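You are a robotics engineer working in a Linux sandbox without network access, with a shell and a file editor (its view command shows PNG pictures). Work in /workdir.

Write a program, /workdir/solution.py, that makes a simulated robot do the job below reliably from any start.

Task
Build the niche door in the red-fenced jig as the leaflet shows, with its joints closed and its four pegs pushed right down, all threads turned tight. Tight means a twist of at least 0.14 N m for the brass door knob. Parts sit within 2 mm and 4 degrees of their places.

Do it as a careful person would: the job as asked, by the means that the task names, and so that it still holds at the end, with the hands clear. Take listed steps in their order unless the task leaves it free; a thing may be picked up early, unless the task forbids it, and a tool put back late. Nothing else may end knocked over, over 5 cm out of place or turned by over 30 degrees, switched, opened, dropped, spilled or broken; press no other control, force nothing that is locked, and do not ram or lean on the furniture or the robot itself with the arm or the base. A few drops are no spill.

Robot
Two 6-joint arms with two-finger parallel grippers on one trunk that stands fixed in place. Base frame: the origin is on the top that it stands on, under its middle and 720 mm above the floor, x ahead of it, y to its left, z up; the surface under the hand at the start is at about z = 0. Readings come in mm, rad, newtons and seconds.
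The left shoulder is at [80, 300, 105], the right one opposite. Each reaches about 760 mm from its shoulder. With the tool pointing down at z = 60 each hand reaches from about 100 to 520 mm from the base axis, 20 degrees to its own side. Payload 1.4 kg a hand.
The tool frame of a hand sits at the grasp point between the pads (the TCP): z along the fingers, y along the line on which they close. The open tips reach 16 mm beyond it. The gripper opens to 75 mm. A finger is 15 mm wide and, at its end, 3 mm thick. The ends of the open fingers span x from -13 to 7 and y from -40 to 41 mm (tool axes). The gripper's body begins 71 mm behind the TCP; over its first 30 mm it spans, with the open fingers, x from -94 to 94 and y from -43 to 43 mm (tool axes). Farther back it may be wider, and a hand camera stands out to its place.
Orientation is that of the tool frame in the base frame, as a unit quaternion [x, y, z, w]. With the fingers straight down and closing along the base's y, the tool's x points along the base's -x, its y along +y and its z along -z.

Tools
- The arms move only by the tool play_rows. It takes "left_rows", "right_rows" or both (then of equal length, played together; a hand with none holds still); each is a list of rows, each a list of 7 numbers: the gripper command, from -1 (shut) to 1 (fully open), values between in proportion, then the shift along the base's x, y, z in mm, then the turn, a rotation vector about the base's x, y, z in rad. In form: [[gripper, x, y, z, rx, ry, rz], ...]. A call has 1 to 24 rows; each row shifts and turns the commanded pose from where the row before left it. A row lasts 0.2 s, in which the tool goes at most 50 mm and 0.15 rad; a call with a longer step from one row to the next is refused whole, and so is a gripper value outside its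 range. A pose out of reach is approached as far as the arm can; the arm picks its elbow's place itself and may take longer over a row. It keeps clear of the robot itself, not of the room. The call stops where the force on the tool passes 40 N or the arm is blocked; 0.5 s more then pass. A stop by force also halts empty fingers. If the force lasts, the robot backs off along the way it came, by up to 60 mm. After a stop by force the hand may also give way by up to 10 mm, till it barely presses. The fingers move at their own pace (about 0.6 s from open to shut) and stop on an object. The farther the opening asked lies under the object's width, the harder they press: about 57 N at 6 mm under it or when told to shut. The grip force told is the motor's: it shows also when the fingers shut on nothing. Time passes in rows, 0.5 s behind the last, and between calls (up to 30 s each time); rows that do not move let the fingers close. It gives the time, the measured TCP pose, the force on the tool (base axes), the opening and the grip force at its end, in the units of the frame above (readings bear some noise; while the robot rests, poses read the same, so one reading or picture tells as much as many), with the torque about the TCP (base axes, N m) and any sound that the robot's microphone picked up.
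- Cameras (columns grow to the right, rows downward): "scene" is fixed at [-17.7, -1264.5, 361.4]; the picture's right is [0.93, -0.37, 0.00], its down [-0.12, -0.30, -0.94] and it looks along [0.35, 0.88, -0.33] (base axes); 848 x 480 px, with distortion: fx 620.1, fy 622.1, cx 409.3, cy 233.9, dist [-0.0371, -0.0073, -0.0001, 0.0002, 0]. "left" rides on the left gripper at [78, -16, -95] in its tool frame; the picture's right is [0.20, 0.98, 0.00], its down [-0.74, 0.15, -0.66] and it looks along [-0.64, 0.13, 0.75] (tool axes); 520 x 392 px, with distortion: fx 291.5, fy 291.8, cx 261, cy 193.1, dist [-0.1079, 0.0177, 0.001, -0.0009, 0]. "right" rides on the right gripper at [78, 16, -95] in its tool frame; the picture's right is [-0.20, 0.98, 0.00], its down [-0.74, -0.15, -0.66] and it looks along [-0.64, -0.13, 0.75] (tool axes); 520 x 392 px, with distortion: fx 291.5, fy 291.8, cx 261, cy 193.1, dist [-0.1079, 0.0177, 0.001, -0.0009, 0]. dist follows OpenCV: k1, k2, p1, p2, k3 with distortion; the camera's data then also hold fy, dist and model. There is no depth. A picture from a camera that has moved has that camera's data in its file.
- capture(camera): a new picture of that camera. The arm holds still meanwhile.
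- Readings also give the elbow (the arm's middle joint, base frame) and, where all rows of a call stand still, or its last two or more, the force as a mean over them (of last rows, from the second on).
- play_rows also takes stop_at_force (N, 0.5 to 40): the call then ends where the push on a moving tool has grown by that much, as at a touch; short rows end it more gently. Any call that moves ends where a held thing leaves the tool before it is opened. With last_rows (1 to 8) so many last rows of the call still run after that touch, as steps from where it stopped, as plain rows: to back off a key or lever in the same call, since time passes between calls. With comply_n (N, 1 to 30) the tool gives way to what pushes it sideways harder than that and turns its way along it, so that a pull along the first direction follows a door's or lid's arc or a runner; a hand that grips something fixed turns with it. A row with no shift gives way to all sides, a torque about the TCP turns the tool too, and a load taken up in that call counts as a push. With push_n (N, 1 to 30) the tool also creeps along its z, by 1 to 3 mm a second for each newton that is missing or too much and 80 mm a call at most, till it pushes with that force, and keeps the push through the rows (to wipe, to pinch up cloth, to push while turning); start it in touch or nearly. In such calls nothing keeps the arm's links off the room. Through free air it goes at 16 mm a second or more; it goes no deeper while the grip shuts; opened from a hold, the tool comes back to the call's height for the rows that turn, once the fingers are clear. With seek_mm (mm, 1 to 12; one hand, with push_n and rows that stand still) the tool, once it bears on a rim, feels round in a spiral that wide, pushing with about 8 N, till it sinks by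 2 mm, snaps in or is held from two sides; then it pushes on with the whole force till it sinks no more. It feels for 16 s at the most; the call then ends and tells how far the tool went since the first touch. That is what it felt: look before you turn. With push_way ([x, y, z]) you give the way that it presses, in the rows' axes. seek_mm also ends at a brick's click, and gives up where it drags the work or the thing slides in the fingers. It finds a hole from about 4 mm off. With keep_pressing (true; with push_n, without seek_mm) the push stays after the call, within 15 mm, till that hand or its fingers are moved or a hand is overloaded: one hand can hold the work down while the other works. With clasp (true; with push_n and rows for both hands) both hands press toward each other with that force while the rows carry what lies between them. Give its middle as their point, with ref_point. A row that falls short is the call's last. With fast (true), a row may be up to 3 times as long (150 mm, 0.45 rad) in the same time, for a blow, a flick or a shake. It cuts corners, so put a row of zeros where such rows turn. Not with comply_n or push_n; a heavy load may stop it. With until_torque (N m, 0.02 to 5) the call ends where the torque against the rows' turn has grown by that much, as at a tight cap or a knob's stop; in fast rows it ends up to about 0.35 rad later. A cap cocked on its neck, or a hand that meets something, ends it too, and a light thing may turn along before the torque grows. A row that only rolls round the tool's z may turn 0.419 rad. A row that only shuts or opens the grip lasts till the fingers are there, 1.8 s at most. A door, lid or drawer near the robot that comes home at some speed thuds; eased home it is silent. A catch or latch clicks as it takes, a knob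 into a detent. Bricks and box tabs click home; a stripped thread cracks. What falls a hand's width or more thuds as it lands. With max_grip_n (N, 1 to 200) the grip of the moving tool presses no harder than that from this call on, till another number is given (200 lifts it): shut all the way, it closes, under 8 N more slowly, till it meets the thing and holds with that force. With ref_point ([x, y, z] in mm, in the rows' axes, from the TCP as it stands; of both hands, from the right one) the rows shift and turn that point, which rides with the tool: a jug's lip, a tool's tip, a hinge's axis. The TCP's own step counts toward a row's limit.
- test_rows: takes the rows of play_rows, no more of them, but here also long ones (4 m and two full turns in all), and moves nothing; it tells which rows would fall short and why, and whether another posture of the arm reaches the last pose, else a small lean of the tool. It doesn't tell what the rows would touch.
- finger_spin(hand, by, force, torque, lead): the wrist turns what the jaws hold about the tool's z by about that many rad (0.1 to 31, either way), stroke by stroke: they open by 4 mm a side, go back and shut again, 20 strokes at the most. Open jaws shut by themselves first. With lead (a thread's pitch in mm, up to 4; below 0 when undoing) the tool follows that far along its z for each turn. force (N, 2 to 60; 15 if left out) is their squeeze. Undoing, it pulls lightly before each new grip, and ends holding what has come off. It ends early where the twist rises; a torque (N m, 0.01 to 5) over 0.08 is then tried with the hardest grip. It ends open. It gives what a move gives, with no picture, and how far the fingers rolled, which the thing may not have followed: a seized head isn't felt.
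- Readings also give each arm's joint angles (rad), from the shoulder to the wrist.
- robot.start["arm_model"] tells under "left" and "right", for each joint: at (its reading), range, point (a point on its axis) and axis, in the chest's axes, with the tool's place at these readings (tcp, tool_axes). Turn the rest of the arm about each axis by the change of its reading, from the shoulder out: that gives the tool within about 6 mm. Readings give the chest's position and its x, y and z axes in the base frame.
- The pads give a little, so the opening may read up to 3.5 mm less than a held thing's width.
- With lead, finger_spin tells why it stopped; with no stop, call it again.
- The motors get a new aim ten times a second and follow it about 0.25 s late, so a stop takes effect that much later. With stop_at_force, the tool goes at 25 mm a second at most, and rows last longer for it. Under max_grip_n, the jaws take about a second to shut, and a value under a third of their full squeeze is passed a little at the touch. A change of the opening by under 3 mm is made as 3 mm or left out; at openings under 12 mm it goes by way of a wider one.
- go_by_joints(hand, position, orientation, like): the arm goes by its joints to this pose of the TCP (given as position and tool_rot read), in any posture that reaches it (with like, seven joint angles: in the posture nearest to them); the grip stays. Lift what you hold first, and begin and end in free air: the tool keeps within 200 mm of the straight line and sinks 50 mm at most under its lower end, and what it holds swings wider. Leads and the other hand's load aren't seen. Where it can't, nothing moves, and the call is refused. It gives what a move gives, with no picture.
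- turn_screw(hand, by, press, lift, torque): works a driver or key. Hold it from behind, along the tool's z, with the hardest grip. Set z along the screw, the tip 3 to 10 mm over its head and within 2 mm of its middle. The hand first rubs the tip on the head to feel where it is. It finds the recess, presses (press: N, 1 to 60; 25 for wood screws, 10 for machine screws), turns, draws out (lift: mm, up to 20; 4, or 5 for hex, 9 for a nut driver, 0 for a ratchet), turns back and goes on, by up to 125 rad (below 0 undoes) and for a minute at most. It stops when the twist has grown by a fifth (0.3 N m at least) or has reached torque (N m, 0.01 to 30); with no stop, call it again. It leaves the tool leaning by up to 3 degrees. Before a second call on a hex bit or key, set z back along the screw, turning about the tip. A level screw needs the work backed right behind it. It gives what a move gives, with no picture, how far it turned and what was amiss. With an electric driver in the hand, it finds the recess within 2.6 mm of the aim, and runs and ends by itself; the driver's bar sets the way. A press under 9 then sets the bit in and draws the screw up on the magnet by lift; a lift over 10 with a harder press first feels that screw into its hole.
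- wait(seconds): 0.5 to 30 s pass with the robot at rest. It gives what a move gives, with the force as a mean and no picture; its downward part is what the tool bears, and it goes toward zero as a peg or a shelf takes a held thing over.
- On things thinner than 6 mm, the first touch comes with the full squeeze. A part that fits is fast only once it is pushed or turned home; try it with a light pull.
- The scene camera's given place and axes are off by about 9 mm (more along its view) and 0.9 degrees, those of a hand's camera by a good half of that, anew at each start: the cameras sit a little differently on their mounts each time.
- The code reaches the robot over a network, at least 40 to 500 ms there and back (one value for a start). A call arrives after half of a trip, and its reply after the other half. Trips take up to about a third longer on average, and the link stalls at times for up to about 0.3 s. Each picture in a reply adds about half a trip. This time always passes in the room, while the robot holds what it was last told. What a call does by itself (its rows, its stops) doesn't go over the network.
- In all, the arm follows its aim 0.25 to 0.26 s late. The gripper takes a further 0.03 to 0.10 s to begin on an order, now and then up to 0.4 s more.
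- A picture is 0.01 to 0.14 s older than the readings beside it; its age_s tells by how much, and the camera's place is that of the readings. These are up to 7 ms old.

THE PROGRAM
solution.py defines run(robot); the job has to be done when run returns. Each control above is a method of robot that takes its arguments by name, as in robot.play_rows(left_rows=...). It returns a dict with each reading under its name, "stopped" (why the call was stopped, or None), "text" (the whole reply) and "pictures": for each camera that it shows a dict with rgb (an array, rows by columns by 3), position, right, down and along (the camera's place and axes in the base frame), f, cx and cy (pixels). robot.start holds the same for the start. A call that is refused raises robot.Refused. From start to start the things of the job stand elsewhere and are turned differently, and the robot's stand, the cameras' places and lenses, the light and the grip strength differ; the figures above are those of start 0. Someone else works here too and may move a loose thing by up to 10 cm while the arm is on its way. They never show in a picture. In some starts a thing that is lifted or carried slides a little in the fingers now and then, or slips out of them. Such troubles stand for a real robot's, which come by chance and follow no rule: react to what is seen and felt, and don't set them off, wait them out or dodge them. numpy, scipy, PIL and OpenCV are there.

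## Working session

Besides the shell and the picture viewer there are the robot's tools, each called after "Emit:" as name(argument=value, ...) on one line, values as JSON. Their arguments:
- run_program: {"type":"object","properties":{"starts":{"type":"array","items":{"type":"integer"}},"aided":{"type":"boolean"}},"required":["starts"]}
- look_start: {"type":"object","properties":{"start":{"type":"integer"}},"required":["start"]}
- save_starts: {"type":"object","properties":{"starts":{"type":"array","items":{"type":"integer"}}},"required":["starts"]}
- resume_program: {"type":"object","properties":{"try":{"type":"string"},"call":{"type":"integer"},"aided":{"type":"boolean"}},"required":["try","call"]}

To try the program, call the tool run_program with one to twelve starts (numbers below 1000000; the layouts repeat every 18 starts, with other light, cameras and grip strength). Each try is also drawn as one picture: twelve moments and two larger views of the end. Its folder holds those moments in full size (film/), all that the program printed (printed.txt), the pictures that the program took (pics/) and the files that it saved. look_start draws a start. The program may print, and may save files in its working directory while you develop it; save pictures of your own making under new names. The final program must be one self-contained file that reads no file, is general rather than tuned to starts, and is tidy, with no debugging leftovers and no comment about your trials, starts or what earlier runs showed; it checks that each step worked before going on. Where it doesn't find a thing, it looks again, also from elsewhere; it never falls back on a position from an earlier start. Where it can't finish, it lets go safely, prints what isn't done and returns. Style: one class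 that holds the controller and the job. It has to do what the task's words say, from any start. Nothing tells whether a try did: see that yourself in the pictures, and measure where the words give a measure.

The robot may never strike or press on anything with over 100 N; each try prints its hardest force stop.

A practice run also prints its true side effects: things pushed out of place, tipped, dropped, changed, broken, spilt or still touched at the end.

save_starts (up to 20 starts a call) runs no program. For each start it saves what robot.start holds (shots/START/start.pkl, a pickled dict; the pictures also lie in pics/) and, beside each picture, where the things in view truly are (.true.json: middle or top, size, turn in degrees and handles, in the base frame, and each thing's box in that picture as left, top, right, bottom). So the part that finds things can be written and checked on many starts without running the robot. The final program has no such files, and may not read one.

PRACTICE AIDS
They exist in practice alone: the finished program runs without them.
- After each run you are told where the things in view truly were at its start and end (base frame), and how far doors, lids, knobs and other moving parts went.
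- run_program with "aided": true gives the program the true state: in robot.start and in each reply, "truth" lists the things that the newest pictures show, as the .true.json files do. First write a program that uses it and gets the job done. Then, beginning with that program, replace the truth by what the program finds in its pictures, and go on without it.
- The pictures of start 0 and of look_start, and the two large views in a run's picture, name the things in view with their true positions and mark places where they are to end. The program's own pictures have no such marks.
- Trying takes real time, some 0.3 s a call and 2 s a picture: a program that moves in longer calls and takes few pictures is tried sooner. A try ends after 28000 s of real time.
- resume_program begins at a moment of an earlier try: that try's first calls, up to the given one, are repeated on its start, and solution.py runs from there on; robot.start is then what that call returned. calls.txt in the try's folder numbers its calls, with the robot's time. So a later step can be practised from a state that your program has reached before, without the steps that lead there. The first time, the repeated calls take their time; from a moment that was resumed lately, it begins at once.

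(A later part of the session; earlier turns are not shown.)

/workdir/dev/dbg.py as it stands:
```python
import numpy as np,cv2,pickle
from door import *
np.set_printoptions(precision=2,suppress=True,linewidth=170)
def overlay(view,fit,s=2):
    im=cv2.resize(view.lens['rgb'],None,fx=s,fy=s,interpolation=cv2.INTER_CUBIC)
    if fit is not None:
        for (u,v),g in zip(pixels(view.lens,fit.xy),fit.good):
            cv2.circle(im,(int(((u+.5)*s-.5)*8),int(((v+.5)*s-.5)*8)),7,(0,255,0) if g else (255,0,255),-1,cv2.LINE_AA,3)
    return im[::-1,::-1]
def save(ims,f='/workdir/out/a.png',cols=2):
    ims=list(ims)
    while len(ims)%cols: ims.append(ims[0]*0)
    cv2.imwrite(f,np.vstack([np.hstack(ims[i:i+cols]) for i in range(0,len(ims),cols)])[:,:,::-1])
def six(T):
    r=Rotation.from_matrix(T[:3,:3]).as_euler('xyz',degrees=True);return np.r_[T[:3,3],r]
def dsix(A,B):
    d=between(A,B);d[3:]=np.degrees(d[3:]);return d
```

Emit:
run_program(starts=[0], aided=true)

```text
start 0: the program crashed; ended at 213 s after 109 calls; force stops 2, the hardest at 73 N; side effects: door slat is still touched; picture: runs/013_start0/film.png
truly, at the start (base frame, mm): studded door stile middle [337.0, -512.0, 15.0], turned -79.0 degrees; door rail middle [310.0, -600.0, 10.0], turned -2.0 degrees; door rail middle [280.0, -754.0, 10.0], turned -103.0 degrees; beadboard slat middle [243.0, -61.0, 8.0], turned -82.0 degrees; beadboard slat middle [284.0, 61.0, 8.0], turned -94.0 degrees; beadboard slat middle [192.0, 174.0, 8.0], turned 88.0 degrees; walnut peg middle [522.0, 174.0, 18.0], turned -54.0 degrees; walnut peg middle [383.0, -108.0, 18.0], turned -110.0 degrees; walnut peg middle [508.0, 61.0, 18.0], turned -119.0 degrees; walnut peg middle [516.0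, -39.0, 18.0], turned 147.0 degrees; brass door knob middle [555.0, -568.0, 14.0], turned -93.0 degrees; grooved door stile middle [340.0, -167.0, 22.0], turned -90.0 degrees; leaflet middle [630.0, -311.0, 133.0], turned -94.0 degrees
truly, at the end (base frame, mm): studded door stile middle [337.0, -512.0, 15.0], turned -79.0 degrees; door rail middle [444.0, -265.0, 22.0], turned 90.0 degrees; door rail middle [249.0, -298.0, 24.0], turned -79.0 degrees; beadboard slat middle [336.0, -233.0, 46.0], turned 71.0 degrees; beadboard slat middle [284.0, 61.0, 8.0], turned -94.0 degrees; beadboard slat middle [192.0, 174.0, 8.0], turned 88.0 degrees; walnut peg middle [383.0, -108.0, 18.0], turned -110.0 degrees; walnut peg middle [516.0, -39.0, 18.0], turned 147.0 degrees; brass door knob middle [555.0, -568.0, 14.0], turned -93.0 degrees; grooved door stile middle [341.0, -168.0, 22.0], turned -90.0 degrees; leaflet middle [630.0, -311.0, 133.0], turned -94.0 degrees
advance [-0.95  1.18 -1.3  -1.59  0.43 -0.78]
home [-1.17  4.47 -1.2  -3.42  0.42 -0.75]
left at [-1.76  0.35 -0.07  0.    0.   -0.96]
advance [  1.17 -26.25  -1.37  -5.45  -1.71  -0.25]
advance [  1.16 -26.64  -1.31  -4.9   -1.84  -0.11]
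advance [  1.19 -24.75  -1.5   -4.88  -1.52  -0.17]
advance [  1.16 -22.99  -2.22  -4.89  -1.51  -0.09]
advance [  1.15 -22.26  -2.29  -4.71  -1.53  -0.16]
home [  0.77 -13.36  -2.9   -9.33  -1.27  -0.52]
left at [  2.53 -25.77  -0.08   0.02   0.    -1.32]
advance [  -3.32 -131.39   -0.44   -4.29    1.08   -2.7 ]
advance [  -5.55 -129.78    0.99   -7.34    0.51   -2.44]
advance [ -8.03 -12.46   2.38   0.93   1.51   0.3 ]
left at [  0.01 -20.01  -0.     0.    -0.     0.  ]
Traceback (most recent call last):
  File "solution.py", line 11, in run
    b.fit_board(loose(b.slats),place,place[1,3]+172.9+27.5+10,20);b.checkpoint(f'slat{k}')
    ~~~~~~~~~~~^^^^^^^^^^^^^^^^^^^^^^^^^^^^^^^^^^^^^^^^^^^^^^^^^^
  File "/workdir/dev/door.py", line 980, in fit_board
    self.push_home(board, place, WIDTHS[board.kind] / 2 + 3.5)
    ~~~~~~~~~~~~~~^^^^^^^^^^^^^^^^^^^^^^^^^^^^^^^^^^^^^^^^^^^^
  File "/workdir/dev/door.py", line 1009, in push_home
    self.settle(hand, at(gap - 9), within=1.5)
    ~~~~~~~~~~~^^^^^^^^^^^^^^^^^^^^^^^^^^^^^^^
  File "/workdir/dev/door.py", line 705, in settle
    self.glide(hand, moved(target, -0.25 * miss * (attempt > 0)), stride=12.0)
    ~~~~~~~~~~^^^^^^^^^^^^^^^^^^^^^^^^^^^^^^^^^^^^^^^^^^^^^^^^^^^^^^^^^^^^^^^^
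  File "/workdir/dev/door.py", line 685, in glide
    self.press(hand, *path, stride=stride)
    ~~~~~~~~~~^^^^^^^^^^^^^^^^^^^^^^^^^^^^
  File "/workdir/dev/door.py", line 696, in press
    raise RuntimeError(f"the {hand} arm was stopped: {stopped}")
RuntimeError: the right arm was stopped: stopped in row 3 (right hand): the force on the tool passed its limit at 45 N (the readings are from after the stop); the commanded pose is now the measured one
```

```bash
cd /workdir; ls; ls dev runs; wc -l dev/p*.py dev/devbot.py; cat solution.py
```

```text
dev
out
pics
runs
shots
solution.py
start0
dev:
__pycache__
bot.py
build.sh
dbg.py
devbot.py
door.py
fing.pkl
fing.py
geo.py
geo2.py
geo3.py
grid.py
jigobs.pkl
kerr.py
kin.py
list.py
mont.py
p1_geometry.py
p2_shapes.py
p3_vision.py
p4_class.py
p5_handling.py
p6_job.py
partobs.pkl
show.py
t1.py
vis0.py

runs:
002_start1
003_start0
004_start0
004_start2
004_start3
004_start6
005_start9
006_start0
007_start0
008_start0
009_start0
010_start0
011_start0
012_start0
013_start0
  189 dev/p1_geometry.py
  120 dev/p2_shapes.py
  148 dev/p3_vision.py
  280 dev/p4_class.py
  163 dev/p5_handling.py
  119 dev/p6_job.py
   78 dev/devbot.py
 1097 total
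import sys
sys.path.insert(0,'/workdir/dev')
from devbot import *
def run(robot):
    b=Dev(robot);b.truth_survey(start_number());b.grooved.fitted=True
    loose=lambda L:[p for p in L if not p.fitted]
    for s in(1,-1): b.fit_rail(loose(b.rails),flat(s*102.5,-97.7,0,90*s))
    b.checkpoint('rails')
    for k in range(3):
        place=flat(0,-44.3-49.3*k)
        b.fit_board(loose(b.slats),place,place[1,3]+172.9+27.5+10,20);b.checkpoint(f'slat{k}')
    b.fit_board([b.studded],flat(0,-195.4),42,15);b.checkpoint('stile')
    print(b.robot.n)
```

```bash
cd /workdir/dev; cat p1_geometry.py p2_shapes.py
```

```text
"""Builds the niche door in its jig, guided by the two hand cameras.

Lengths are in mm and poses are 4x4 matrices in the base frame. One Kalman filter holds the arms' errors,
the cameras' mounts and the pose of every part; each picture refines it by fitting the edges of solid models.
"""
from types import SimpleNamespace as Record

import cv2
import numpy as np
from scipy.spatial import ConvexHull
from scipy.spatial.transform import Rotation

HANDS = ("left", "right")
UP = np.array([0.0, 0.0, 1.0])


# ---------------------------------------------------------------- poses

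def unit(v):
    return v / (np.linalg.norm(v, axis=-1, keepdims=True) + 1e-12)


def size(v):
    return np.linalg.norm(v, axis=-1)


def pose(position=(0, 0, 0), turn=(0, 0, 0)):
    """Poses from positions and rotation vectors."""
    position, turn = np.broadcast_arrays(np.asarray(position, float), np.asarray(turn, float))
    out = np.zeros(position.shape[:-1] + (4, 4))
    out[..., :3, :3] = Rotation.from_rotvec(turn.reshape(-1, 3).copy()).as_matrix().reshape(out[..., :3, :3].shape)
    out[..., :3, 3] = position
    out[..., 3, 3] = 1
    return out


def frame(position, axes):
    return pose(position, Rotation.from_matrix(np.transpose(axes)).as_rotvec())


def flat(x=0.0, y=0.0, z=0.0, yaw=0.0):
    """Level poses; yaw in degrees."""
    x, y, z, yaw = np.broadcast_arrays(x, y, z, yaw)
    return pose(np.stack([x, y, z], -1), np.radians(yaw)[..., None] * UP)


def about(axis, degrees):
    return pose(turn=np.radians(np.asarray(degrees, float))[..., None] * np.eye(3)[axis])


def pointing(x, y, z, yaw=0.0, pitch=0.0, roll=0.0):
    """Tool poses: fingers down, the camera facing along yaw, the tips swung forward by pitch."""
    return flat(x, y, z, yaw) @ about(0, roll) @ about(1, 180.0 - np.asarray(pitch))


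def inv(T):
    return np.linalg.inv(T)


def carry(T, points):
    return np.asarray(points, float) @ np.swapaxes(T[..., :3, :3], -1, -2) + T[..., None, :3, 3]


def spot(T, point):
    return T[..., :3, :3] @ np.asarray(point, float) + T[..., :3, 3]


def moved(T, step):
    """T shifted by step[:3] and turned about its own origin by step[3:], in base axes."""
    step = np.asarray(step, float)
    out = pose(turn=step[..., 3:] if step.shape[-1] == 6 else np.zeros_like(step)) @ T
    out[..., :3, 3] = T[..., :3, 3] + step[..., :3]
    return out


def between(A, B):
    """The step that moves A to B."""
    turn = B[..., :3, :3] @ np.swapaxes(A[..., :3, :3], -1, -2)
    turn = Rotation.from_matrix(turn.reshape(-1, 3, 3)).as_rotvec().reshape(turn.shape[:-1])
    return np.concatenate([B[..., :3, 3] - A[..., :3, 3], turn], -1)


def heading(T):
    return np.degrees(np.arctan2(T[..., 1, 0], T[..., 0, 0]))


def wrap(degrees):
    return (degrees + 180) % 360 - 180


def spread(shift, turn):
    """Six standard deviations from mm and degrees."""
    return np.r_[np.broadcast_to(shift, 3), np.radians(np.broadcast_to(turn, 3))]


def combinations(*values):
    return [v.ravel() for v in np.meshgrid(*values, indexing="ij")]


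# ---------------------------------------------------------------- arms

JOINTS = [0, 1, 3, 4, 5, 6]
# An arm's errors: joint offsets, joint flex per N m, base shift and tilt, and the slack of the present posture.
ERROR_MEAN = np.r_[np.zeros(6), 0, 1e-3, 7e-4, 0.0115, 0.005, 0, np.zeros(12)]
SLACK = spread(0.5, 0.14)
ERROR_SPREAD = np.r_[np.radians([0.7, 0.9, 0.9, 2.2, 1.2, 2.2]), 0, 3e-4, 5e-4, 2e-3, 2e-3, 0,
                     spread((9, 4, 3), 0.7), SLACK]


def arm_geometry(model, chest):
    points = carry(chest, np.array(model["point"])[JOINTS])
    axes = unit(np.array(model["axis"])[JOINTS]) @ chest[:3, :3].T
    tool = chest @ frame(model["tcp"], model["tool_axes"])
    wrist = points[5] + axes[5] * ((points[4] - points[5]) @ axes[5])
    arm = Record(at=np.array(model["at"])[JOINTS], limits=np.array(model["range"])[JOINTS], points=points, axes=axes,
                 tool=tool, wrist=spot(inv(tool), wrist), shoulder=size((points[1] - points[0])[:2]),
                 links=size(np.diff([*points[1:4], wrist], axis=0)), base=points[0] * [1, 1, 0],
                 masses=[(1, points[1:3].mean(0), 1.4), (2, points[2:4].mean(0), 1.0), (3, points[3:5].mean(0), 0.45),
                         (4, points[5], 0.4), (5, spot(tool, (-44, 0, -90)), 0.7)])
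    arm.zero = link_angles(arm, tool)
    arm.signs = np.sign(link_angles(arm, forward(arm, arm.at + 0.05)[-1]) - arm.zero)
    arm.limits[2, 0] = arm.at[2] - arm.zero[2] + 0.3
    return arm


def forward(arm, q):
    """How each of the six links has moved at joint angles q, followed by the tool's pose."""
    chain, T = [], np.eye(4)
    for i in range(6):
        turn = pose(turn=(q[..., i, None] - arm.at[i]) * arm.axes[i])
        turn[..., :3, 3] = arm.points[i] - turn[..., :3, :3] @ arm.points[i]
        T = T @ turn
        chain.append(T)
    return chain + [T @ arm.tool]


def link_angles(arm, T):
    """Closed-form posture for tool poses, elbow up; the elbow is straight where they are out of reach."""
    wrist = spot(T, arm.wrist) - arm.base - arm.points[1, 2] * UP
    out = unit(wrist * [1, 1, 0])
    side, z = np.cross(UP, out), T[..., :3, 2]
    lean = np.arctan2((z * out).sum(-1), -z[..., 2])
    r = size(wrist[..., :2]) - arm.shoulder - arm.links[2] * np.sin(lean)
    h = wrist[..., 2] + arm.links[2] * np.cos(lean)
    a, b = arm.links[:2]
    elbow = np.arccos(np.clip((r * r + h * h - a * a - b * b) / (2 * a * b), -1, 1))
    upper = np.arctan2(r, h) - np.arctan2(b * np.sin(elbow), a + b * np.cos(elbow))
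    back = unit(np.cross(side, z))
    roll = np.arctan2((T[..., :3, 1] * back).sum(-1), (T[..., :3, 0] * back).sum(-1))
    return np.stack([np.arctan2(out[..., 1], out[..., 0]), upper, elbow, np.pi - lean - upper - elbow,
                     np.arcsin(np.clip((z * side).sum(-1), -1, 1)), roll], -1)


def inverse(arm, T):
    return arm.at + arm.signs * (link_angles(arm, T) - arm.zero)


def joint_errors(arm, q, error):
    chain, torque = forward(arm, q), np.zeros(np.shape(q))
    for j in range(1, 5):
        for link, centre, mass in arm.masses[j - 1:]:
            lever = (spot(chain[link], centre) - spot(chain[j], arm.points[j])) / 1000
            torque[..., j] += (np.cross(lever, -9.81 * mass * UP) * (chain[j][..., :3, :3] @ arm.axes[j])).sum(-1)
    return error[..., :6] + error[..., 6:12] * torque


def base_error(arm, error):
    return pose(arm.points[0] + error[..., 12:15], error[..., 15:18]) @ pose(-arm.points[0])


def true_tool(arm, error):
    """Where the tool really is at the arm's present readings."""
    bent = forward(arm, arm.q + joint_errors(arm, arm.q, error))[-1]
    T = moved(arm.read, between(forward(arm, arm.q)[-1], bent))
    return moved(base_error(arm, error) @ T, error[..., 18:])


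def posture(arm, T):
    """The joint readings at which the tool really is at T."""
    q = inverse(arm, inv(base_error(arm, arm.error)) @ moved(T, -arm.error[18:]))
    return q - joint_errors(arm, q, arm.error)


def leeway(arm, T):
    """How far, in rad, the joints stay from their limits with the tool at T."""
    q = inverse(arm, inv(base_error(arm, arm.error)) @ T) - arm.error[:6]
    return np.minimum(q - arm.limits[:, 0], arm.limits[:, 1] - q).min(-1)


# ---------------------------------------------------------------- solid models

TABLE, PLATE, FENCE, PINE, OAK, WALNUT, BRASS, HOLE, STEEL, PAPER, GROOVE = range(11)
COLOURS = np.array([(100, 130, 160), (82, 85, 88), (175, 65, 50), (230, 200, 145), (205, 155, 92), (125, 75, 50),
                    (170, 135, 50), (70, 52, 30), (170, 170, 170), (240, 238, 230), (130, 100, 60)], float)
PLATE_TOP = 12.0


def box(x, y, z):
    return np.stack(combinations(x, y, z), 1).astype(float)


def lathe(profile, x=0.0, y=0.0, sides=16):
    angles = np.arange(sides) * 2 * np.pi / sides
    return np.array([(x + r * np.cos(a), y + r * np.sin(a), z) for r, z in profile for a in angles])


def holes(x, y, z, radius=5.1):
    return [(lathe([(radius, z - 0.5), (radius, z + 0.02)], side * x, y, 12), HOLE) for side in (-1, 1)]


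def make_shape(solids, gap=3.0):
    """A model from convex solids (corners, material), with sample points along all of their edges."""
    pieces, samples = [], []
    for corners, material in solids:
        hull = ConvexHull(corners)
        faces = hull.equations
        distinct = [i for i in range(len(faces)) if not (faces[:i, :3] @ faces[i, :3] > 1 - 1e-7).any()]
        centre = (corners.min(0) + corners.max(0)) / 2
        pieces.append(Record(corners=corners, faces=faces[distinct], material=material, centre=centre,
                             radius=size(corners - centre).max()))
        for i, neighbours in enumerate(hull.neighbors):
            for k, j in enumerate(neighbours):
                a, b = corners[np.delete(hull.simplices[i], k)]
                if j > i and faces[i, :3] @ faces[j, :3] < 1 - 1e-7 and size(b - a) > 0.8:
                    count = max(1, int(size(b - a) / gap))
                    samples += [(a + (b - a) * t, unit(b - a), faces[i, :3], faces[j, :3])
                                for t in (np.arange(count) + 0.5) / count]
    points, tangents, face_a, face_b = np.swapaxes(samples, 0, 1)
    return Record(solids=pieces, points=points, tangents=tangents, face_a=face_a, face_b=face_b)


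def jig_shape():
    outline = [(126.1, 23.7), (141.9, 23.7), (141.9, -157.4), (131.1, -157.4), (126.1, -142.4)]
    fences = [np.array([(side * x, y, z) for x, y in outline for z in (PLATE_TOP, 18.6)]) for side in (-1, 1)]
    fences.append(box((-141.9, 141.9), (22.75, 44), (PLATE_TOP, 18.6)))
    plates = [box((-144.5, 144.5), (-286.4, 51.7), (0, PLATE_TOP)), box((82, 118), (87.3, 278.8), (0, 17.7))]
    return make_shape([(c, PLATE) for c in plates] + [(c, FENCE) for c in fences], 4.0)


def stile_shape(studded):
    solids = [(box((-125, 125), (-22.5, 22.5), (0, 19)), PINE)] + holes(103, 6.5, 19)
    if studded:
        solids += [(box(side * np.array([87.7, 119.3]), (22, 22.52), (5.7, 13.3)), GROOVE) for side in (-1, 1)]
        return make_shape(solids + [(lathe([(3, 19), (3, 30)], sides=10), STEEL)])
    return make_shape(solids + [(box((-119.3, 119.3), (22, 22.52), (5.7, 13.3)), GROOVE)])


def rail_shape():
    return make_shape([(box((-75.2, 75.2), (-22.5, 22.5), (0, 19)), PINE),
                       (box((-107, 107), (-16.6, 14.6), (6, 13)), PINE),
                       (box((-75.1, 75.1), (22, 22.52), (5.7, 13.3)), GROOVE)] + holes(91.3, -1, 13, 5.25))


def slat_shape():
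    return make_shape([(box((-79.7, 79.7), (-27.5, 21.7), (0, 16)), OAK),
                       (box((-85.5, 85.5), (-21.5, 27.5), (6, 13)), OAK),
                       (box((-79.6, 79.6), (-27.52, -27), (5.7, 13.3)), GROOVE)])


def leaflet_shape():
    """The leaning board, in slices so that it also serves as an obstacle; its foot runs along y."""
    lean = 0.42
    return make_shape([(np.array([(x, y, z) for z in (low, low + 26.5) for x in (lean * z, 190) for y in (-210, 210)]),
                        PAPER) for low in np.arange(10) * 26.5], 8.0)


SHAPES = {
    "jig": jig_shape(), "grooved stile": stile_shape(False), "studded stile": stile_shape(True),
    "rail": rail_shape(), "slat": slat_shape(), "leaflet": leaflet_shape(),
    "peg": make_shape([(lathe([(3.7, 0), (5, 1.3), (5, 34.7), (3.7, 36)]), WALNUT)], 2.0),
    "knob": make_shape([(lathe([(10, 0), (10, 2), (6.5, 7)]), BRASS),
                        (lathe([(6.5, 7), (13, 15), (15, 20), (15, 23), (10, 26.5), (3, 28)]), BRASS)], 2.0),
}

# Cross-sections of a finger: z, x from and to, thickness.
FINGER_SECTIONS = [(16, -8, 6.6, 2), (0, -18, 7, 4.5), (-15, -29, 7.4, 6.9), (-52, -56, 8, 22), (-68, -61, 7, 23.5)]


def finger_sections(opening):
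    return [[box((x0, x1), side * (opening / 2 + np.array([0, thick])), (z,)) for z, x0, x1, thick in FINGER_SECTIONS]
            for side in (-1, 1)]


def finger_outline(opening):
    """The open fingers' silhouette as the hand camera sees it, dark against the background."""
    lines = [((6.4, 1.68, 15.8), (7.4, 6.61, -15.4), 14, 1), ((7.4, 6.61, -15.4), (8.3, 20.15, -49.9), 20, 1),
             ((-7.75, -0.31, 11.8), (-44.1, 0.56, -36.3), 24, -1), ((6.4, 1.68, 15.8), (2.15, 0, 14.7), 1, -1)]
    rows = []
    for side in (-1, 1):
        for a, b, count, sign in lines:
            a, b = (np.array([a, b]) + [0, opening / 2, 0]) * [1, side, 1]
            rows += [(a + (b - a) * t, unit(b - a), np.full(3, -50.0 * side * sign))
                     for t in (np.arange(count) + 1) / (count + 1)]
    points, tangents, contrast = np.swapaxes(rows, 0, 1)
    return Record(solids=[], points=points, tangents=tangents, contrast=contrast)


def hand_points(opening):
    """Points on the fingers, the gripper's body and its camera, in the tool frame."""
    sections = [s for finger in finger_sections(opening) for s in finger]
    return np.vstack(sections + [box((-94, -44, 6, 50, 94), (-43, 0, 43), (-71, -115))])


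def nominal_mount(hand):
    side = 1 if hand == "left" else -1
    return frame((77.6, -16.3 * side, -94.3), [(0.2027 * side, 0.9792, 0), (-0.7375, 0.153 * side, -0.6576),
                                               (-0.6435, 0.133 * side, 0.7534)])
```

```bash
cd /workdir/dev; cat p3_vision.py p4_class.py
```

```text
# ---------------------------------------------------------------- edge fitting

def pixels(lens, xy):
    """Pixel positions of normalised image points."""
    x, y = xy[..., 0], xy[..., 1]
    k1, k2, p1, p2 = lens["dist"][:4]
    r = x * x + y * y
    gain = 1 + r * (k1 + r * k2)
    return np.stack([lens["f"] * (x * gain + 2 * p1 * x * y + p2 * (r + 2 * x * x)) + lens["cx"],
                     lens["fy"] * (y * gain + p1 * (r + 2 * y * y) + 2 * p2 * x * y) + lens["cy"]], -1)


def sample(image, uv, outside=0):
    uv = uv.astype(np.float32)
    return cv2.remap(image, uv[..., 0], uv[..., 1], cv2.INTER_LINEAR, borderValue=outside)


def unmasked(lens, mount, opening):
    """1 where a hand camera looks past its own gripper."""
    mask = np.zeros(lens["rgb"].shape[:2], np.uint8)
    hulls = [box((-60, 8), (-30 - opening / 2, 30 + opening / 2), (-100, -63))]
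    hulls += [np.vstack(pair) for finger in finger_sections(opening) for pair in zip(finger, finger[1:])]
    for corners in hulls:
        seen = carry(inv(mount), corners)
        xy = seen[:, :2] / seen[:, 2:]
        xy = xy[ConvexHull(xy).vertices]
        xy = np.vstack([np.linspace(a, b, 6) for a, b in zip(xy, np.roll(xy, -1, 0))])
        cv2.fillPoly(mask, [np.round(pixels(lens, np.clip(xy, -1.2, 1.2))).astype(np.int32)], 1)
    return 1 - cv2.dilate(mask, cv2.getStructuringElement(cv2.MORPH_ELLIPSE, (9, 9))).astype(np.float32)


def cast(origin, rays, scene):
    """Distance and expected colour of what each ray hits in a scene of (shape, pose) on the table."""
    distance = np.where(rays[:, 2] < -1e-3, -origin[2] / np.minimum(rays[:, 2], -1e-3), 1e6)
    material, facing_up = np.full(len(rays), TABLE), np.ones(len(rays))
    for shape, T in scene:
        start, local = (origin - T[:3, 3]) @ T[:3, :3], rays @ T[:3, :3]
        for solid in shape.solids:
            away = solid.centre - start
            along = local @ away
            near = np.flatnonzero((away @ away - along ** 2 < solid.radius ** 2) & (along - solid.radius < distance))
            if not len(near):
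                continue
            slope = local[near] @ solid.faces[:, :3].T + 1e-12
            crossing = -(solid.faces[:, :3] @ start + solid.faces[:, 3]) / slope
            entries = np.where(slope < 0, crossing, -1e9)
            entry = entries.max(1)
            hit = (entry < np.where(slope > 0, crossing, 1e9).min(1)) & (entry > 0) & (entry < distance[near])
            distance[near[hit]], material[near[hit]] = entry[hit], solid.material
            facing_up[near[hit]] = solid.faces[entries.argmax(1)[hit], :3] @ T[2, :3]
    return distance, COLOURS[material] * (0.62 + 0.38 * np.clip(facing_up, 0, 1))[:, None]


def image_edges(camera, points, tangents):
    """Depth, normalised image point and image normal of edge points."""
    seen, along = (points - camera[:3, 3]) @ camera[:3, :3], tangents @ camera[:3, :3]
    depth = np.maximum(seen[:, 2:], 1.0)
    xy = seen[:, :2] / depth
    return depth, xy, unit((along[:, :2] - xy * along[:, 2:])[:, ::-1] * [-1, 1])


def visible_edges(view, camera, shape, T, scene):
    """Indices of a shape's edge points that should show, and the step in colour expected across each."""
    if not shape.solids:
        return np.arange(len(shape.points)), shape.contrast
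    origin, points = camera[:3, 3], carry(T, shape.points)
    toward = (origin - points) @ T[:3, :3]
    a, b = (shape.face_a * toward).sum(1), (shape.face_b * toward).sum(1)
    sharp = (a * b < 0) | ((a > 0) & (b > 0) & ((shape.face_a * shape.face_b).sum(1) < 0.55))
    depth, xy, normals = image_edges(camera, points, shape.tangents @ T[:3, :3].T)
    free = sample(view.free, pixels(view.lens, np.clip(xy, -2, 2))[None])[0] > 0.99
    shown = np.flatnonzero(sharp & free & (depth[:, 0] > 30) & (size(xy) < 1.35))
    beside = xy[shown] + np.array([-1.6, -0.15, 0.15, 1.6])[:, None, None] * normals[shown] / view.lens["f"]
    beside = beside.reshape(-1, 2)
    distance, colour = cast(origin, unit(np.c_[beside, np.ones(len(beside))]) @ camera[:3, :3].T, scene)
    distance, colour = distance.reshape(4, -1), colour.reshape(4, -1, 3)
    step = colour[2] - colour[1]
    keep = ((np.abs(distance[1:3].min(0) - size(points[shown] - origin)) < 2) & (size(step) > 15)
            & ((unit(colour[3] - colour[0]) * unit(step)).sum(1) > 0.9))
    return shown[keep], step[keep]


def match_edges(view, xy, normals, contrast, reach):
    """Searches each normal for the expected step in colour; gives the points found and their weights."""
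    steps = np.arange(-np.ceil(reach.max()) - 3, np.ceil(reach.max()) + 3.1, 0.5)
    uv = pixels(view.lens, xy[:, None] + steps[:, None] * normals[:, None] / view.lens["f"])
    profile = np.einsum("nsc,nc->ns", sample(view.image, uv), unit(contrast))
    slope = (profile[:, 4:] + profile[:, 3:-1] - profile[:, 1:-3] - profile[:, :-4]) / 2
    free = sample(view.free, uv) > 0.99
    steps, share = steps[2:-2], slope / size(contrast)[:, None]
    peak = free[:, 4:] & free[:, :-4] & (slope > 4) & (share > 0.12)
    peak[:, 1:-1] &= (slope[:, 1:-1] >= slope[:, 2:]) & (slope[:, 1:-1] > slope[:, :-2])
    peak[:, [0, -1]] = False
    score = peak * np.minimum(share, 0.7) * np.exp(-0.5 * (1.5 * steps / reach[:, None]) ** 2)
    rows, best = np.arange(len(xy)), np.clip(score.argmax(1), 1, len(steps) - 2)
    a, b, c = (slope[rows, best + k] for k in (-1, 0, 1))
    found = score[rows, best] > 1e-3
    offset = found * (steps[best] + 0.25 * (a - c) / np.minimum(a - 2 * b + c, -1e-6))
    return xy + normals * offset[:, None] / view.lens["f"], found * np.clip(b / 40, 0, 1)


def linearise(view, poses, owner, points, tangents):
    """Image points and normals of edge points, and how they move, in pixels, with the camera and the bodies."""
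    camera, turns = poses[0], poses[owner, :3, :3]
    levers = np.einsum("nij,nj->ni", turns, points)
    points = levers + poses[owner, :3, 3]
    depth, xy, normals = image_edges(camera, points, np.einsum("nij,nj->ni", turns, tangents))
    slope = (np.c_[normals, -(normals * xy).sum(1)] * view.lens["f"] / depth) @ camera[:3, :3].T
    jacobian = np.zeros((len(points), len(poses), 6))
    jacobian[:, 0] = -np.c_[slope, np.cross(points - camera[:3, 3], slope)]
    jacobian[np.arange(len(points)), owner] = np.c_[slope, np.cross(levers, slope)]
    return xy, normals, jacobian.reshape(len(points), -1)


def fit_edges(view, poses, shapes, scenery, prior, start):
    """Fits the camera (poses[0]) and the shapes (the other poses) to a picture, under a Gaussian prior."""
    step, eye, widest = start, np.eye(len(prior)), np.inf
    for limit in (30, 22, 15, 10, 6, 4, 2.5, 2):
        if limit > 1.6 * widest + 2.5:
            continue
        now = moved(poses, step.reshape(-1, 6))
        scene = list(zip(shapes, now[1:])) + scenery
        shown = [visible_edges(view, now[0], shape, T, scene) for shape, T in zip(shapes, now[1:])]
        owner = np.concatenate([np.full(len(index), k + 1) for k, (index, _) in enumerate(shown)])
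        if len(owner) < 8:
            return None
        points = np.vstack([shape.points[index] for shape, (index, _) in zip(shapes, shown)])
        tangents = np.vstack([shape.tangents[index] for shape, (index, _) in zip(shapes, shown)])
        xy, normals, jacobian = linearise(view, now, owner, points, tangents)
        doubt = 3 * np.sqrt(((jacobian @ prior) * jacobian).sum(1))
        widest, reach = doubt.max(), np.clip(doubt, 2, limit)
        targets, weights = match_edges(view, xy, normals, np.vstack([c for _, c in shown]), reach)
        scale = np.maximum(0.4, reach / 5)
        for _ in range(3):
            xy, normals, jacobian = linearise(view, moved(poses, step.reshape(-1, 6)), owner, points, tangents)
            miss = ((xy - targets) * normals).sum(1) * view.lens["f"]
            trust = weights / (scale ** 2 + miss ** 2) / 4
            information = jacobian.T @ (jacobian * trust[:, None])
            pull = np.linalg.solve(eye + information @ prior, information @ step - jacobian.T @ (trust * miss))
            step = prior @ pull
    good = (weights > 0) & (np.abs(miss) < 1)
    counts = np.bincount(owner, minlength=len(poses))[1:]
    hits = np.bincount(owner, good, len(poses))[1:]
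    return Record(poses=moved(poses, step.reshape(-1, 6)), pull=pull, counts=counts, hits=hits,
                  shares=hits / np.maximum(counts, 1), surprise=pull @ step, xy=xy, good=good,
                  gain=np.linalg.solve(eye + information @ prior, information))


# ---------------------------------------------------------------- the job

MAP_ORIGIN, MAP_CELL, MAP_SIZE = np.array([-150.0, -1100.0]), 2.0, (525, 1100)
WIDTHS = {"rail": 45.0, "studded stile": 45.0, "slat": 55.0, "peg": 10.0, "knob": 30.0}
TIP_HEIGHTS = {"rail": 8.7, "studded stile": 4.0, "slat": 3.0, "peg": 22.0, "knob": 9.0}
GRIP_SPANS = {"rail": 70.0, "studded stile": 90.0, "slat": 60.0}
ROUND = ("peg", "knob")
GRIP_ROOM = 20.0
REGRIP_COST = 4.5
RESTING = spread((1.5, 1.5, 0.1), (0.05, 0.05, 1.0))


def height_at(heights, points):
    cells = np.clip(((points[..., :2] - MAP_ORIGIN) / MAP_CELL + 0.5).astype(int), 0, np.array(MAP_SIZE) - 1)
    return heights[cells[..., 0], cells[..., 1]]


def tip_depth(pitch):
    """How far the fingertips lie below the TCP."""
    return 15.8 * np.cos(np.radians(pitch)) + 6.4 * np.sin(np.radians(np.maximum(pitch, -16)))


class DoorBuilder:
    """Holds the estimate of the scene, the arms' controller and the steps of the job."""

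    def __init__(self, robot):
        self.robot, self.reading = robot, robot.start
        self.random = np.random.default_rng(0)
        self.covariance, self.arms, self.bodies = np.zeros((0, 0)), {}, []
        chest = frame(robot.start["chest position"], robot.start["chest axes"])
        for hand in HANDS:
            arm = self.arms[hand] = arm_geometry(robot.start["arm_model"][hand], chest)
            arm.error, arm.slot = ERROR_MEAN.copy(), self.allot(ERROR_SPREAD)
            arm.grip, arm.read, arm.aim = 1.0, arm.tool, None
            arm.camera = self.new_body("camera", nominal_mount(hand), spread((5.5, 3, 5), 0.7), hand)
            self.take_reading(hand, robot.start)
        self.jig, self.grooved, self.studded, self.knob, self.leaflet = (
            self.new_body(kind) for kind in ("jig", "grooved stile", "studded stile", "knob", "leaflet"))
        self.rails, self.slats, self.pegs = (
            [self.new_body(kind) for _ in range(count)] for kind, count in (("rail", 2), ("slat", 3), ("peg", 4)))

    # ---- the estimate

    def allot(self, deviations):
        used = len(self.covariance)
        self.covariance = np.pad(self.covariance, (0, len(deviations)))
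        self.covariance[used:, used:] = np.diag(deviations ** 2)
        return np.arange(used, len(self.covariance))

    def new_body(self, kind, T=None, deviations=np.zeros(6), holder=None):
        """A body's T is its pose in its holder's tool frame, else in the base frame; None until it is found."""
        self.bodies.append(Record(kind=kind, shape=SHAPES.get(kind), T=T, holder=holder, slot=self.allot(deviations),
                                  fitted=False))
        return self.bodies[-1]

    def assume(self, body, T, deviations, holder=None):
        body.T, body.holder = T, holder
        self.covariance[body.slot] = self.covariance[:, body.slot] = 0
        self.loosen(body.slot, deviations)

    def loosen(self, slot, deviations):
        self.covariance[slot, slot] += deviations ** 2

    def take_reading(self, hand, reading):
        """Moves an arm's estimate to a reading; what was known of its slack fades with the distance."""
        arm = self.arms[hand]
        read = pose(reading[hand + "_position"], Rotation.from_quat(reading[hand + "_tool_rot"]).as_rotvec())
        step, slack = between(arm.read, read), arm.slot[18:]
        kept = np.exp(-(size(step[:3]) + 200 * size(step[3:])) / 60)
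        arm.error[18:] *= kept
        self.covariance[slack] *= kept
        self.covariance[:, slack] *= kept
        self.loosen(slack, SLACK * np.sqrt(1 - kept ** 2))
        arm.read, arm.q = read, np.array(reading[hand + "_joint angles"])[JOINTS]
        arm.opening = reading[hand + "_grip_width"]

    def tool(self, hand):
        return true_tool(self.arms[hand], self.arms[hand].error)

    def where(self, body):
        return body.T if body.holder is None else self.tool(body.holder) @ body.T

    def known(self):
        return [body for body in self.bodies if body.T is not None and body.shape and body.shape.solids]

    def held(self, hand):
        return next((body for body in self.known() if body.holder == hand), None)

    def sensitivity(self, body):
        """How a body's pose in the base frame depends on the filter's state."""
        rows = np.zeros((6, len(self.covariance)))
        rows[:, body.slot] = np.eye(6)
        if body.holder:
            arm, tool = self.arms[body.holder], self.tool(body.holder)
            nudged = true_tool(arm, arm.error + 1e-5 * np.eye(len(arm.error))) @ body.T
            rows[:, arm.slot] = between(tool @ body.T, nudged).T / 1e-5
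            rows[:, body.slot] = np.kron(np.eye(2), tool[:3, :3])
        return rows

    def fit(self, view, bodies, starts=1):
        """The best fit of these bodies to a view, from one or several starting guesses."""
        members = [self.arms[view.hand].camera] + bodies
        poses = np.array([self.where(body) for body in members])
        rows = np.vstack([self.sensitivity(body) for body in members])
        prior = rows @ self.covariance @ rows.T + np.diag(np.tile(spread(0.1, 0.04), len(members)) ** 2)
        scenery = [(body.shape, self.where(body)) for body in self.known() if not any(body is b for b in bodies)]
        best = None
        for attempt in range(starts):
            start = np.linalg.cholesky(prior) @ self.random.normal(size=len(prior)) * (attempt > 0)
            fit = fit_edges(view, poses, [body.shape for body in bodies], scenery, prior, start)
            if fit:
                fit.rows, fit.bodies = rows, bodies
                fit.score = fit.hits.sum() - 0.3 * (fit.counts - fit.hits).sum() - fit.surprise / 2
                best = fit if best is None or fit.score > best.score else best
                if (best.hits >= 0.75 * best.counts).all():
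                    break
        return best

    def accept(self, fit):
        link = self.covariance @ fit.rows.T
        change = link @ fit.pull
        self.covariance -= link @ fit.gain @ link.T
        self.covariance = (self.covariance + self.covariance.T) / 2
        for arm in self.arms.values():
            arm.error += change[arm.slot]
        for body in self.bodies:
            if body.T is not None:
                body.T = moved(body.T, change[body.slot])

    def make_view(self, hand, picture, reading):
        free = unmasked(picture, self.arms[hand].camera.T, reading[hand + "_grip_width"])
        return Record(hand=hand, lens=picture, reading=reading, image=picture["rgb"].astype(np.float32), free=free)

    def calibrate_mount(self, hand, picture):
        """Finds where the camera sits on the hand from the outline of the open fingers."""
        fingers = self.new_body("fingers", np.eye(4), holder=hand)
        fingers.shape = finger_outline(self.arms[hand].opening)
        view = self.make_view(hand, picture, self.reading)
        view.free[:] = 1
        fit = self.fit(view, [fingers], starts=12)
        if fit and fit.shares[0] > 0.6:
            self.accept(fit)
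            return True
        return False

    def study(self, view, starts=1):
        """Refines the estimate with a view; gives the bodies that it confirms."""
        self.take_reading(view.hand, view.reading)
        camera = self.where(self.arms[view.hand].camera)
        scene = [(body.shape, self.where(body)) for body in self.known()]
        bodies = [body for body, (shape, T) in zip(self.known(), scene) if body is not self.leaflet
                  and len(visible_edges(view, camera, shape, T, scene)[0]) >= 12]
        while bodies:
            fit = self.fit(view, bodies, starts)
            if fit is None:
                break
            if fit.shares.min() >= 0.5:
                self.accept(fit)
                return bodies
            bodies = [body for body, share in zip(bodies, fit.shares) if share >= 0.5 or share > fit.shares.min() + 0.2]
        return []

    def capture(self, hand):
        return self.make_view(hand, self.robot.capture(camera=hand)["pictures"][hand], self.reading)

    def look(self, hand, part=None, starts=1):
        """Takes a picture and learns from it; tells whether it confirms the part."""
        return any(part is None or body is part for body in self.study(self.capture(hand), starts))

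    # ---- room to move

    def heights(self, without=None, margin=4.0):
        """A map of how high things stand on the table, widened by a margin."""
        heights = np.zeros(MAP_SIZE, np.float32)
        solids = [carry(body.T, solid.corners) for body in self.known() if body is not without and not body.holder
                  for solid in body.shape.solids]
        solids += [lathe([(radius, top)], *arm.base[:2]) for arm in self.arms.values()
                   for radius, top in ((75, 8), (50, 130))]
        for corners in sorted(solids, key=lambda c: c[:, 2].max()):
            cells = np.round((corners[:, :2] - MAP_ORIGIN) / MAP_CELL).astype(np.int32)[:, ::-1]
            cv2.fillConvexPoly(heights, cv2.convexHull(cells.copy()), float(corners[:, 2].max()))
        width = 2 * int(margin / MAP_CELL) + 1
        return cv2.dilate(heights, cv2.getStructuringElement(cv2.MORPH_ELLIPSE, (width, width)))

    def clearance(self, hand, tools, opening, heights, load=None):
        """How far the hand, its wrist and what it carries stay above everything, at these tool poses."""
        arm, points = self.arms[hand], hand_points(opening)
        if load:
            points = np.vstack([points, carry(load.T, load.shape.points[::5])])
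        wrist, z = spot(tools, arm.wrist), tools[..., :3, 2]
        side = np.cross(UP, unit((wrist - arm.base) * [1, 1, 0]))
        motor = [wrist + 115 * unit(np.cross(z, side)) + 30 * (z + k * side) for k in (-1, 1)]
        points = np.concatenate([carry(tools, points), np.stack(motor, -2)], -2)
        return (points[..., 2] - height_at(heights, points)).min(-1)

    # ---- motion

    def note(self, reply):
        self.reading = {**self.reading, **reply}
        for hand in HANDS:
            self.take_reading(hand, self.reading)
        return reply["stopped"]

    def play(self, hand, steps, **options):
        """Plays steps of the commanded pose; gives the reason if they were stopped."""
        rows = [[self.arms[hand].grip, *map(float, step)] for step in steps]
        for first in range(0, len(rows), 24):
            stopped = self.note(self.robot.play_rows(**{hand + "_rows": rows[first:first + 24]}, **options))
            if stopped:
                return stopped
        return None

    def steps_along(self, hand, path, stride):
        """The steps that take the commanded pose through the poses of a path."""
        arm = self.arms[hand]
        poses = [self.tool(hand) if arm.aim is None else arm.aim]
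        for target in path:
            step = between(poses[-1], target)
            count = int(max(size(step[:3]) / stride, size(step[3:]) / 0.11)) + 1
            poses += list(moved(poses[-1], np.arange(1, count + 1)[:, None] / count * step))
        reads = forward(arm, np.clip(posture(arm, np.array(poses)), *arm.limits.T))[-1]
        steps = between(reads[:-1], reads[1:])
        parts = (np.maximum(size(steps[:, :3]) / 49, size(steps[:, 3:]) / 0.145)).astype(int) + 1
        return np.repeat(steps / parts[:, None], parts, axis=0)

    def glide(self, hand, *path, stride=20.0):
        """Moves through free air."""
        self.press(hand, *path, stride=stride)
        self.arms[hand].aim = None

    def press(self, hand, *path, stride=5.0, **limit):
        """Commands a path that may lie beyond what the tool touches; the soft joints turn the rest into force.

        False if a limit on the force ended it early.
        """
        stopped = self.play(hand, self.steps_along(hand, path, stride), **limit)
        self.arms[hand].aim = None if stopped else path[-1]
        if stopped and not limit:
            raise RuntimeError(f"the {hand} arm was stopped: {stopped}")
        return not stopped

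    def settle(self, hand, target, within=1.0):
        """Goes to a pose close by and takes out what the soft joints leave over."""
        for attempt in range(4):
            miss = between(self.tool(hand), target)
            if size(miss[:3]) < within and size(miss[3:]) < np.radians(0.4 * within):
                break
            self.glide(hand, moved(target, -0.25 * miss * (attempt > 0)), stride=12.0)

    def travel(self, hand, target):
        """Goes up as far as needed, across by the joints, and down to the target."""
        arm, load, start = self.arms[hand], self.held(hand), self.tool(hand)
        heights, opening = self.heights(margin=10), 37.5 * (arm.grip + 1)
        opening = arm.opening if load else max(opening, arm.opening)
        for level in np.arange(min(start[2, 3], target[2, 3]), 260, 8):
            ends = np.array([moved(T, max(level - T[2, 3], 0) * UP) for T in (start, target)])
            first, last = inverse(arm, ends)
            count = int(max(np.abs(last - first) / [0.06, 0.06, 0.09, 0.1, 0.1, 0.1])) + 2
            path = forward(arm, np.linspace(first, last, count))[-1]
            path[:, 2, 3] = np.linspace(*ends[:, 2, 3], count)
            path[[0, -1]] = ends
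            dense = np.concatenate([moved(path[:-1], t * between(path[:-1], path[1:])) for t in (0, 0.33, 0.67, 1)])
            if self.clearance(hand, dense, opening, heights, load).min() > 12:
                self.glide(hand, *path, target, stride=28.0 if load else 40.0)
                return
        raise RuntimeError(f"the {hand} arm has no free way")

    def set_opening(self, hand, opening, **options):
        self.arms[hand].grip = float(np.clip(opening / 37.5 - 1, -1, 1))
        self.play(hand, np.zeros((1, 6)), **options)

    def park(self, hand):
        arm, yaw = self.arms[hand], 80.0 if hand == "left" else -80.0
        target = flat(*arm.base, yaw) @ pointing(210, 0, 130, 0, 5)
        if size(between(self.tool(hand), target)[:3]) > 30:
            self.travel(hand, target)

    def take_turn(self, hand):
        """Gets the other arm out of this one's way."""
        self.park(HANDS[1 - HANDS.index(hand)])
```

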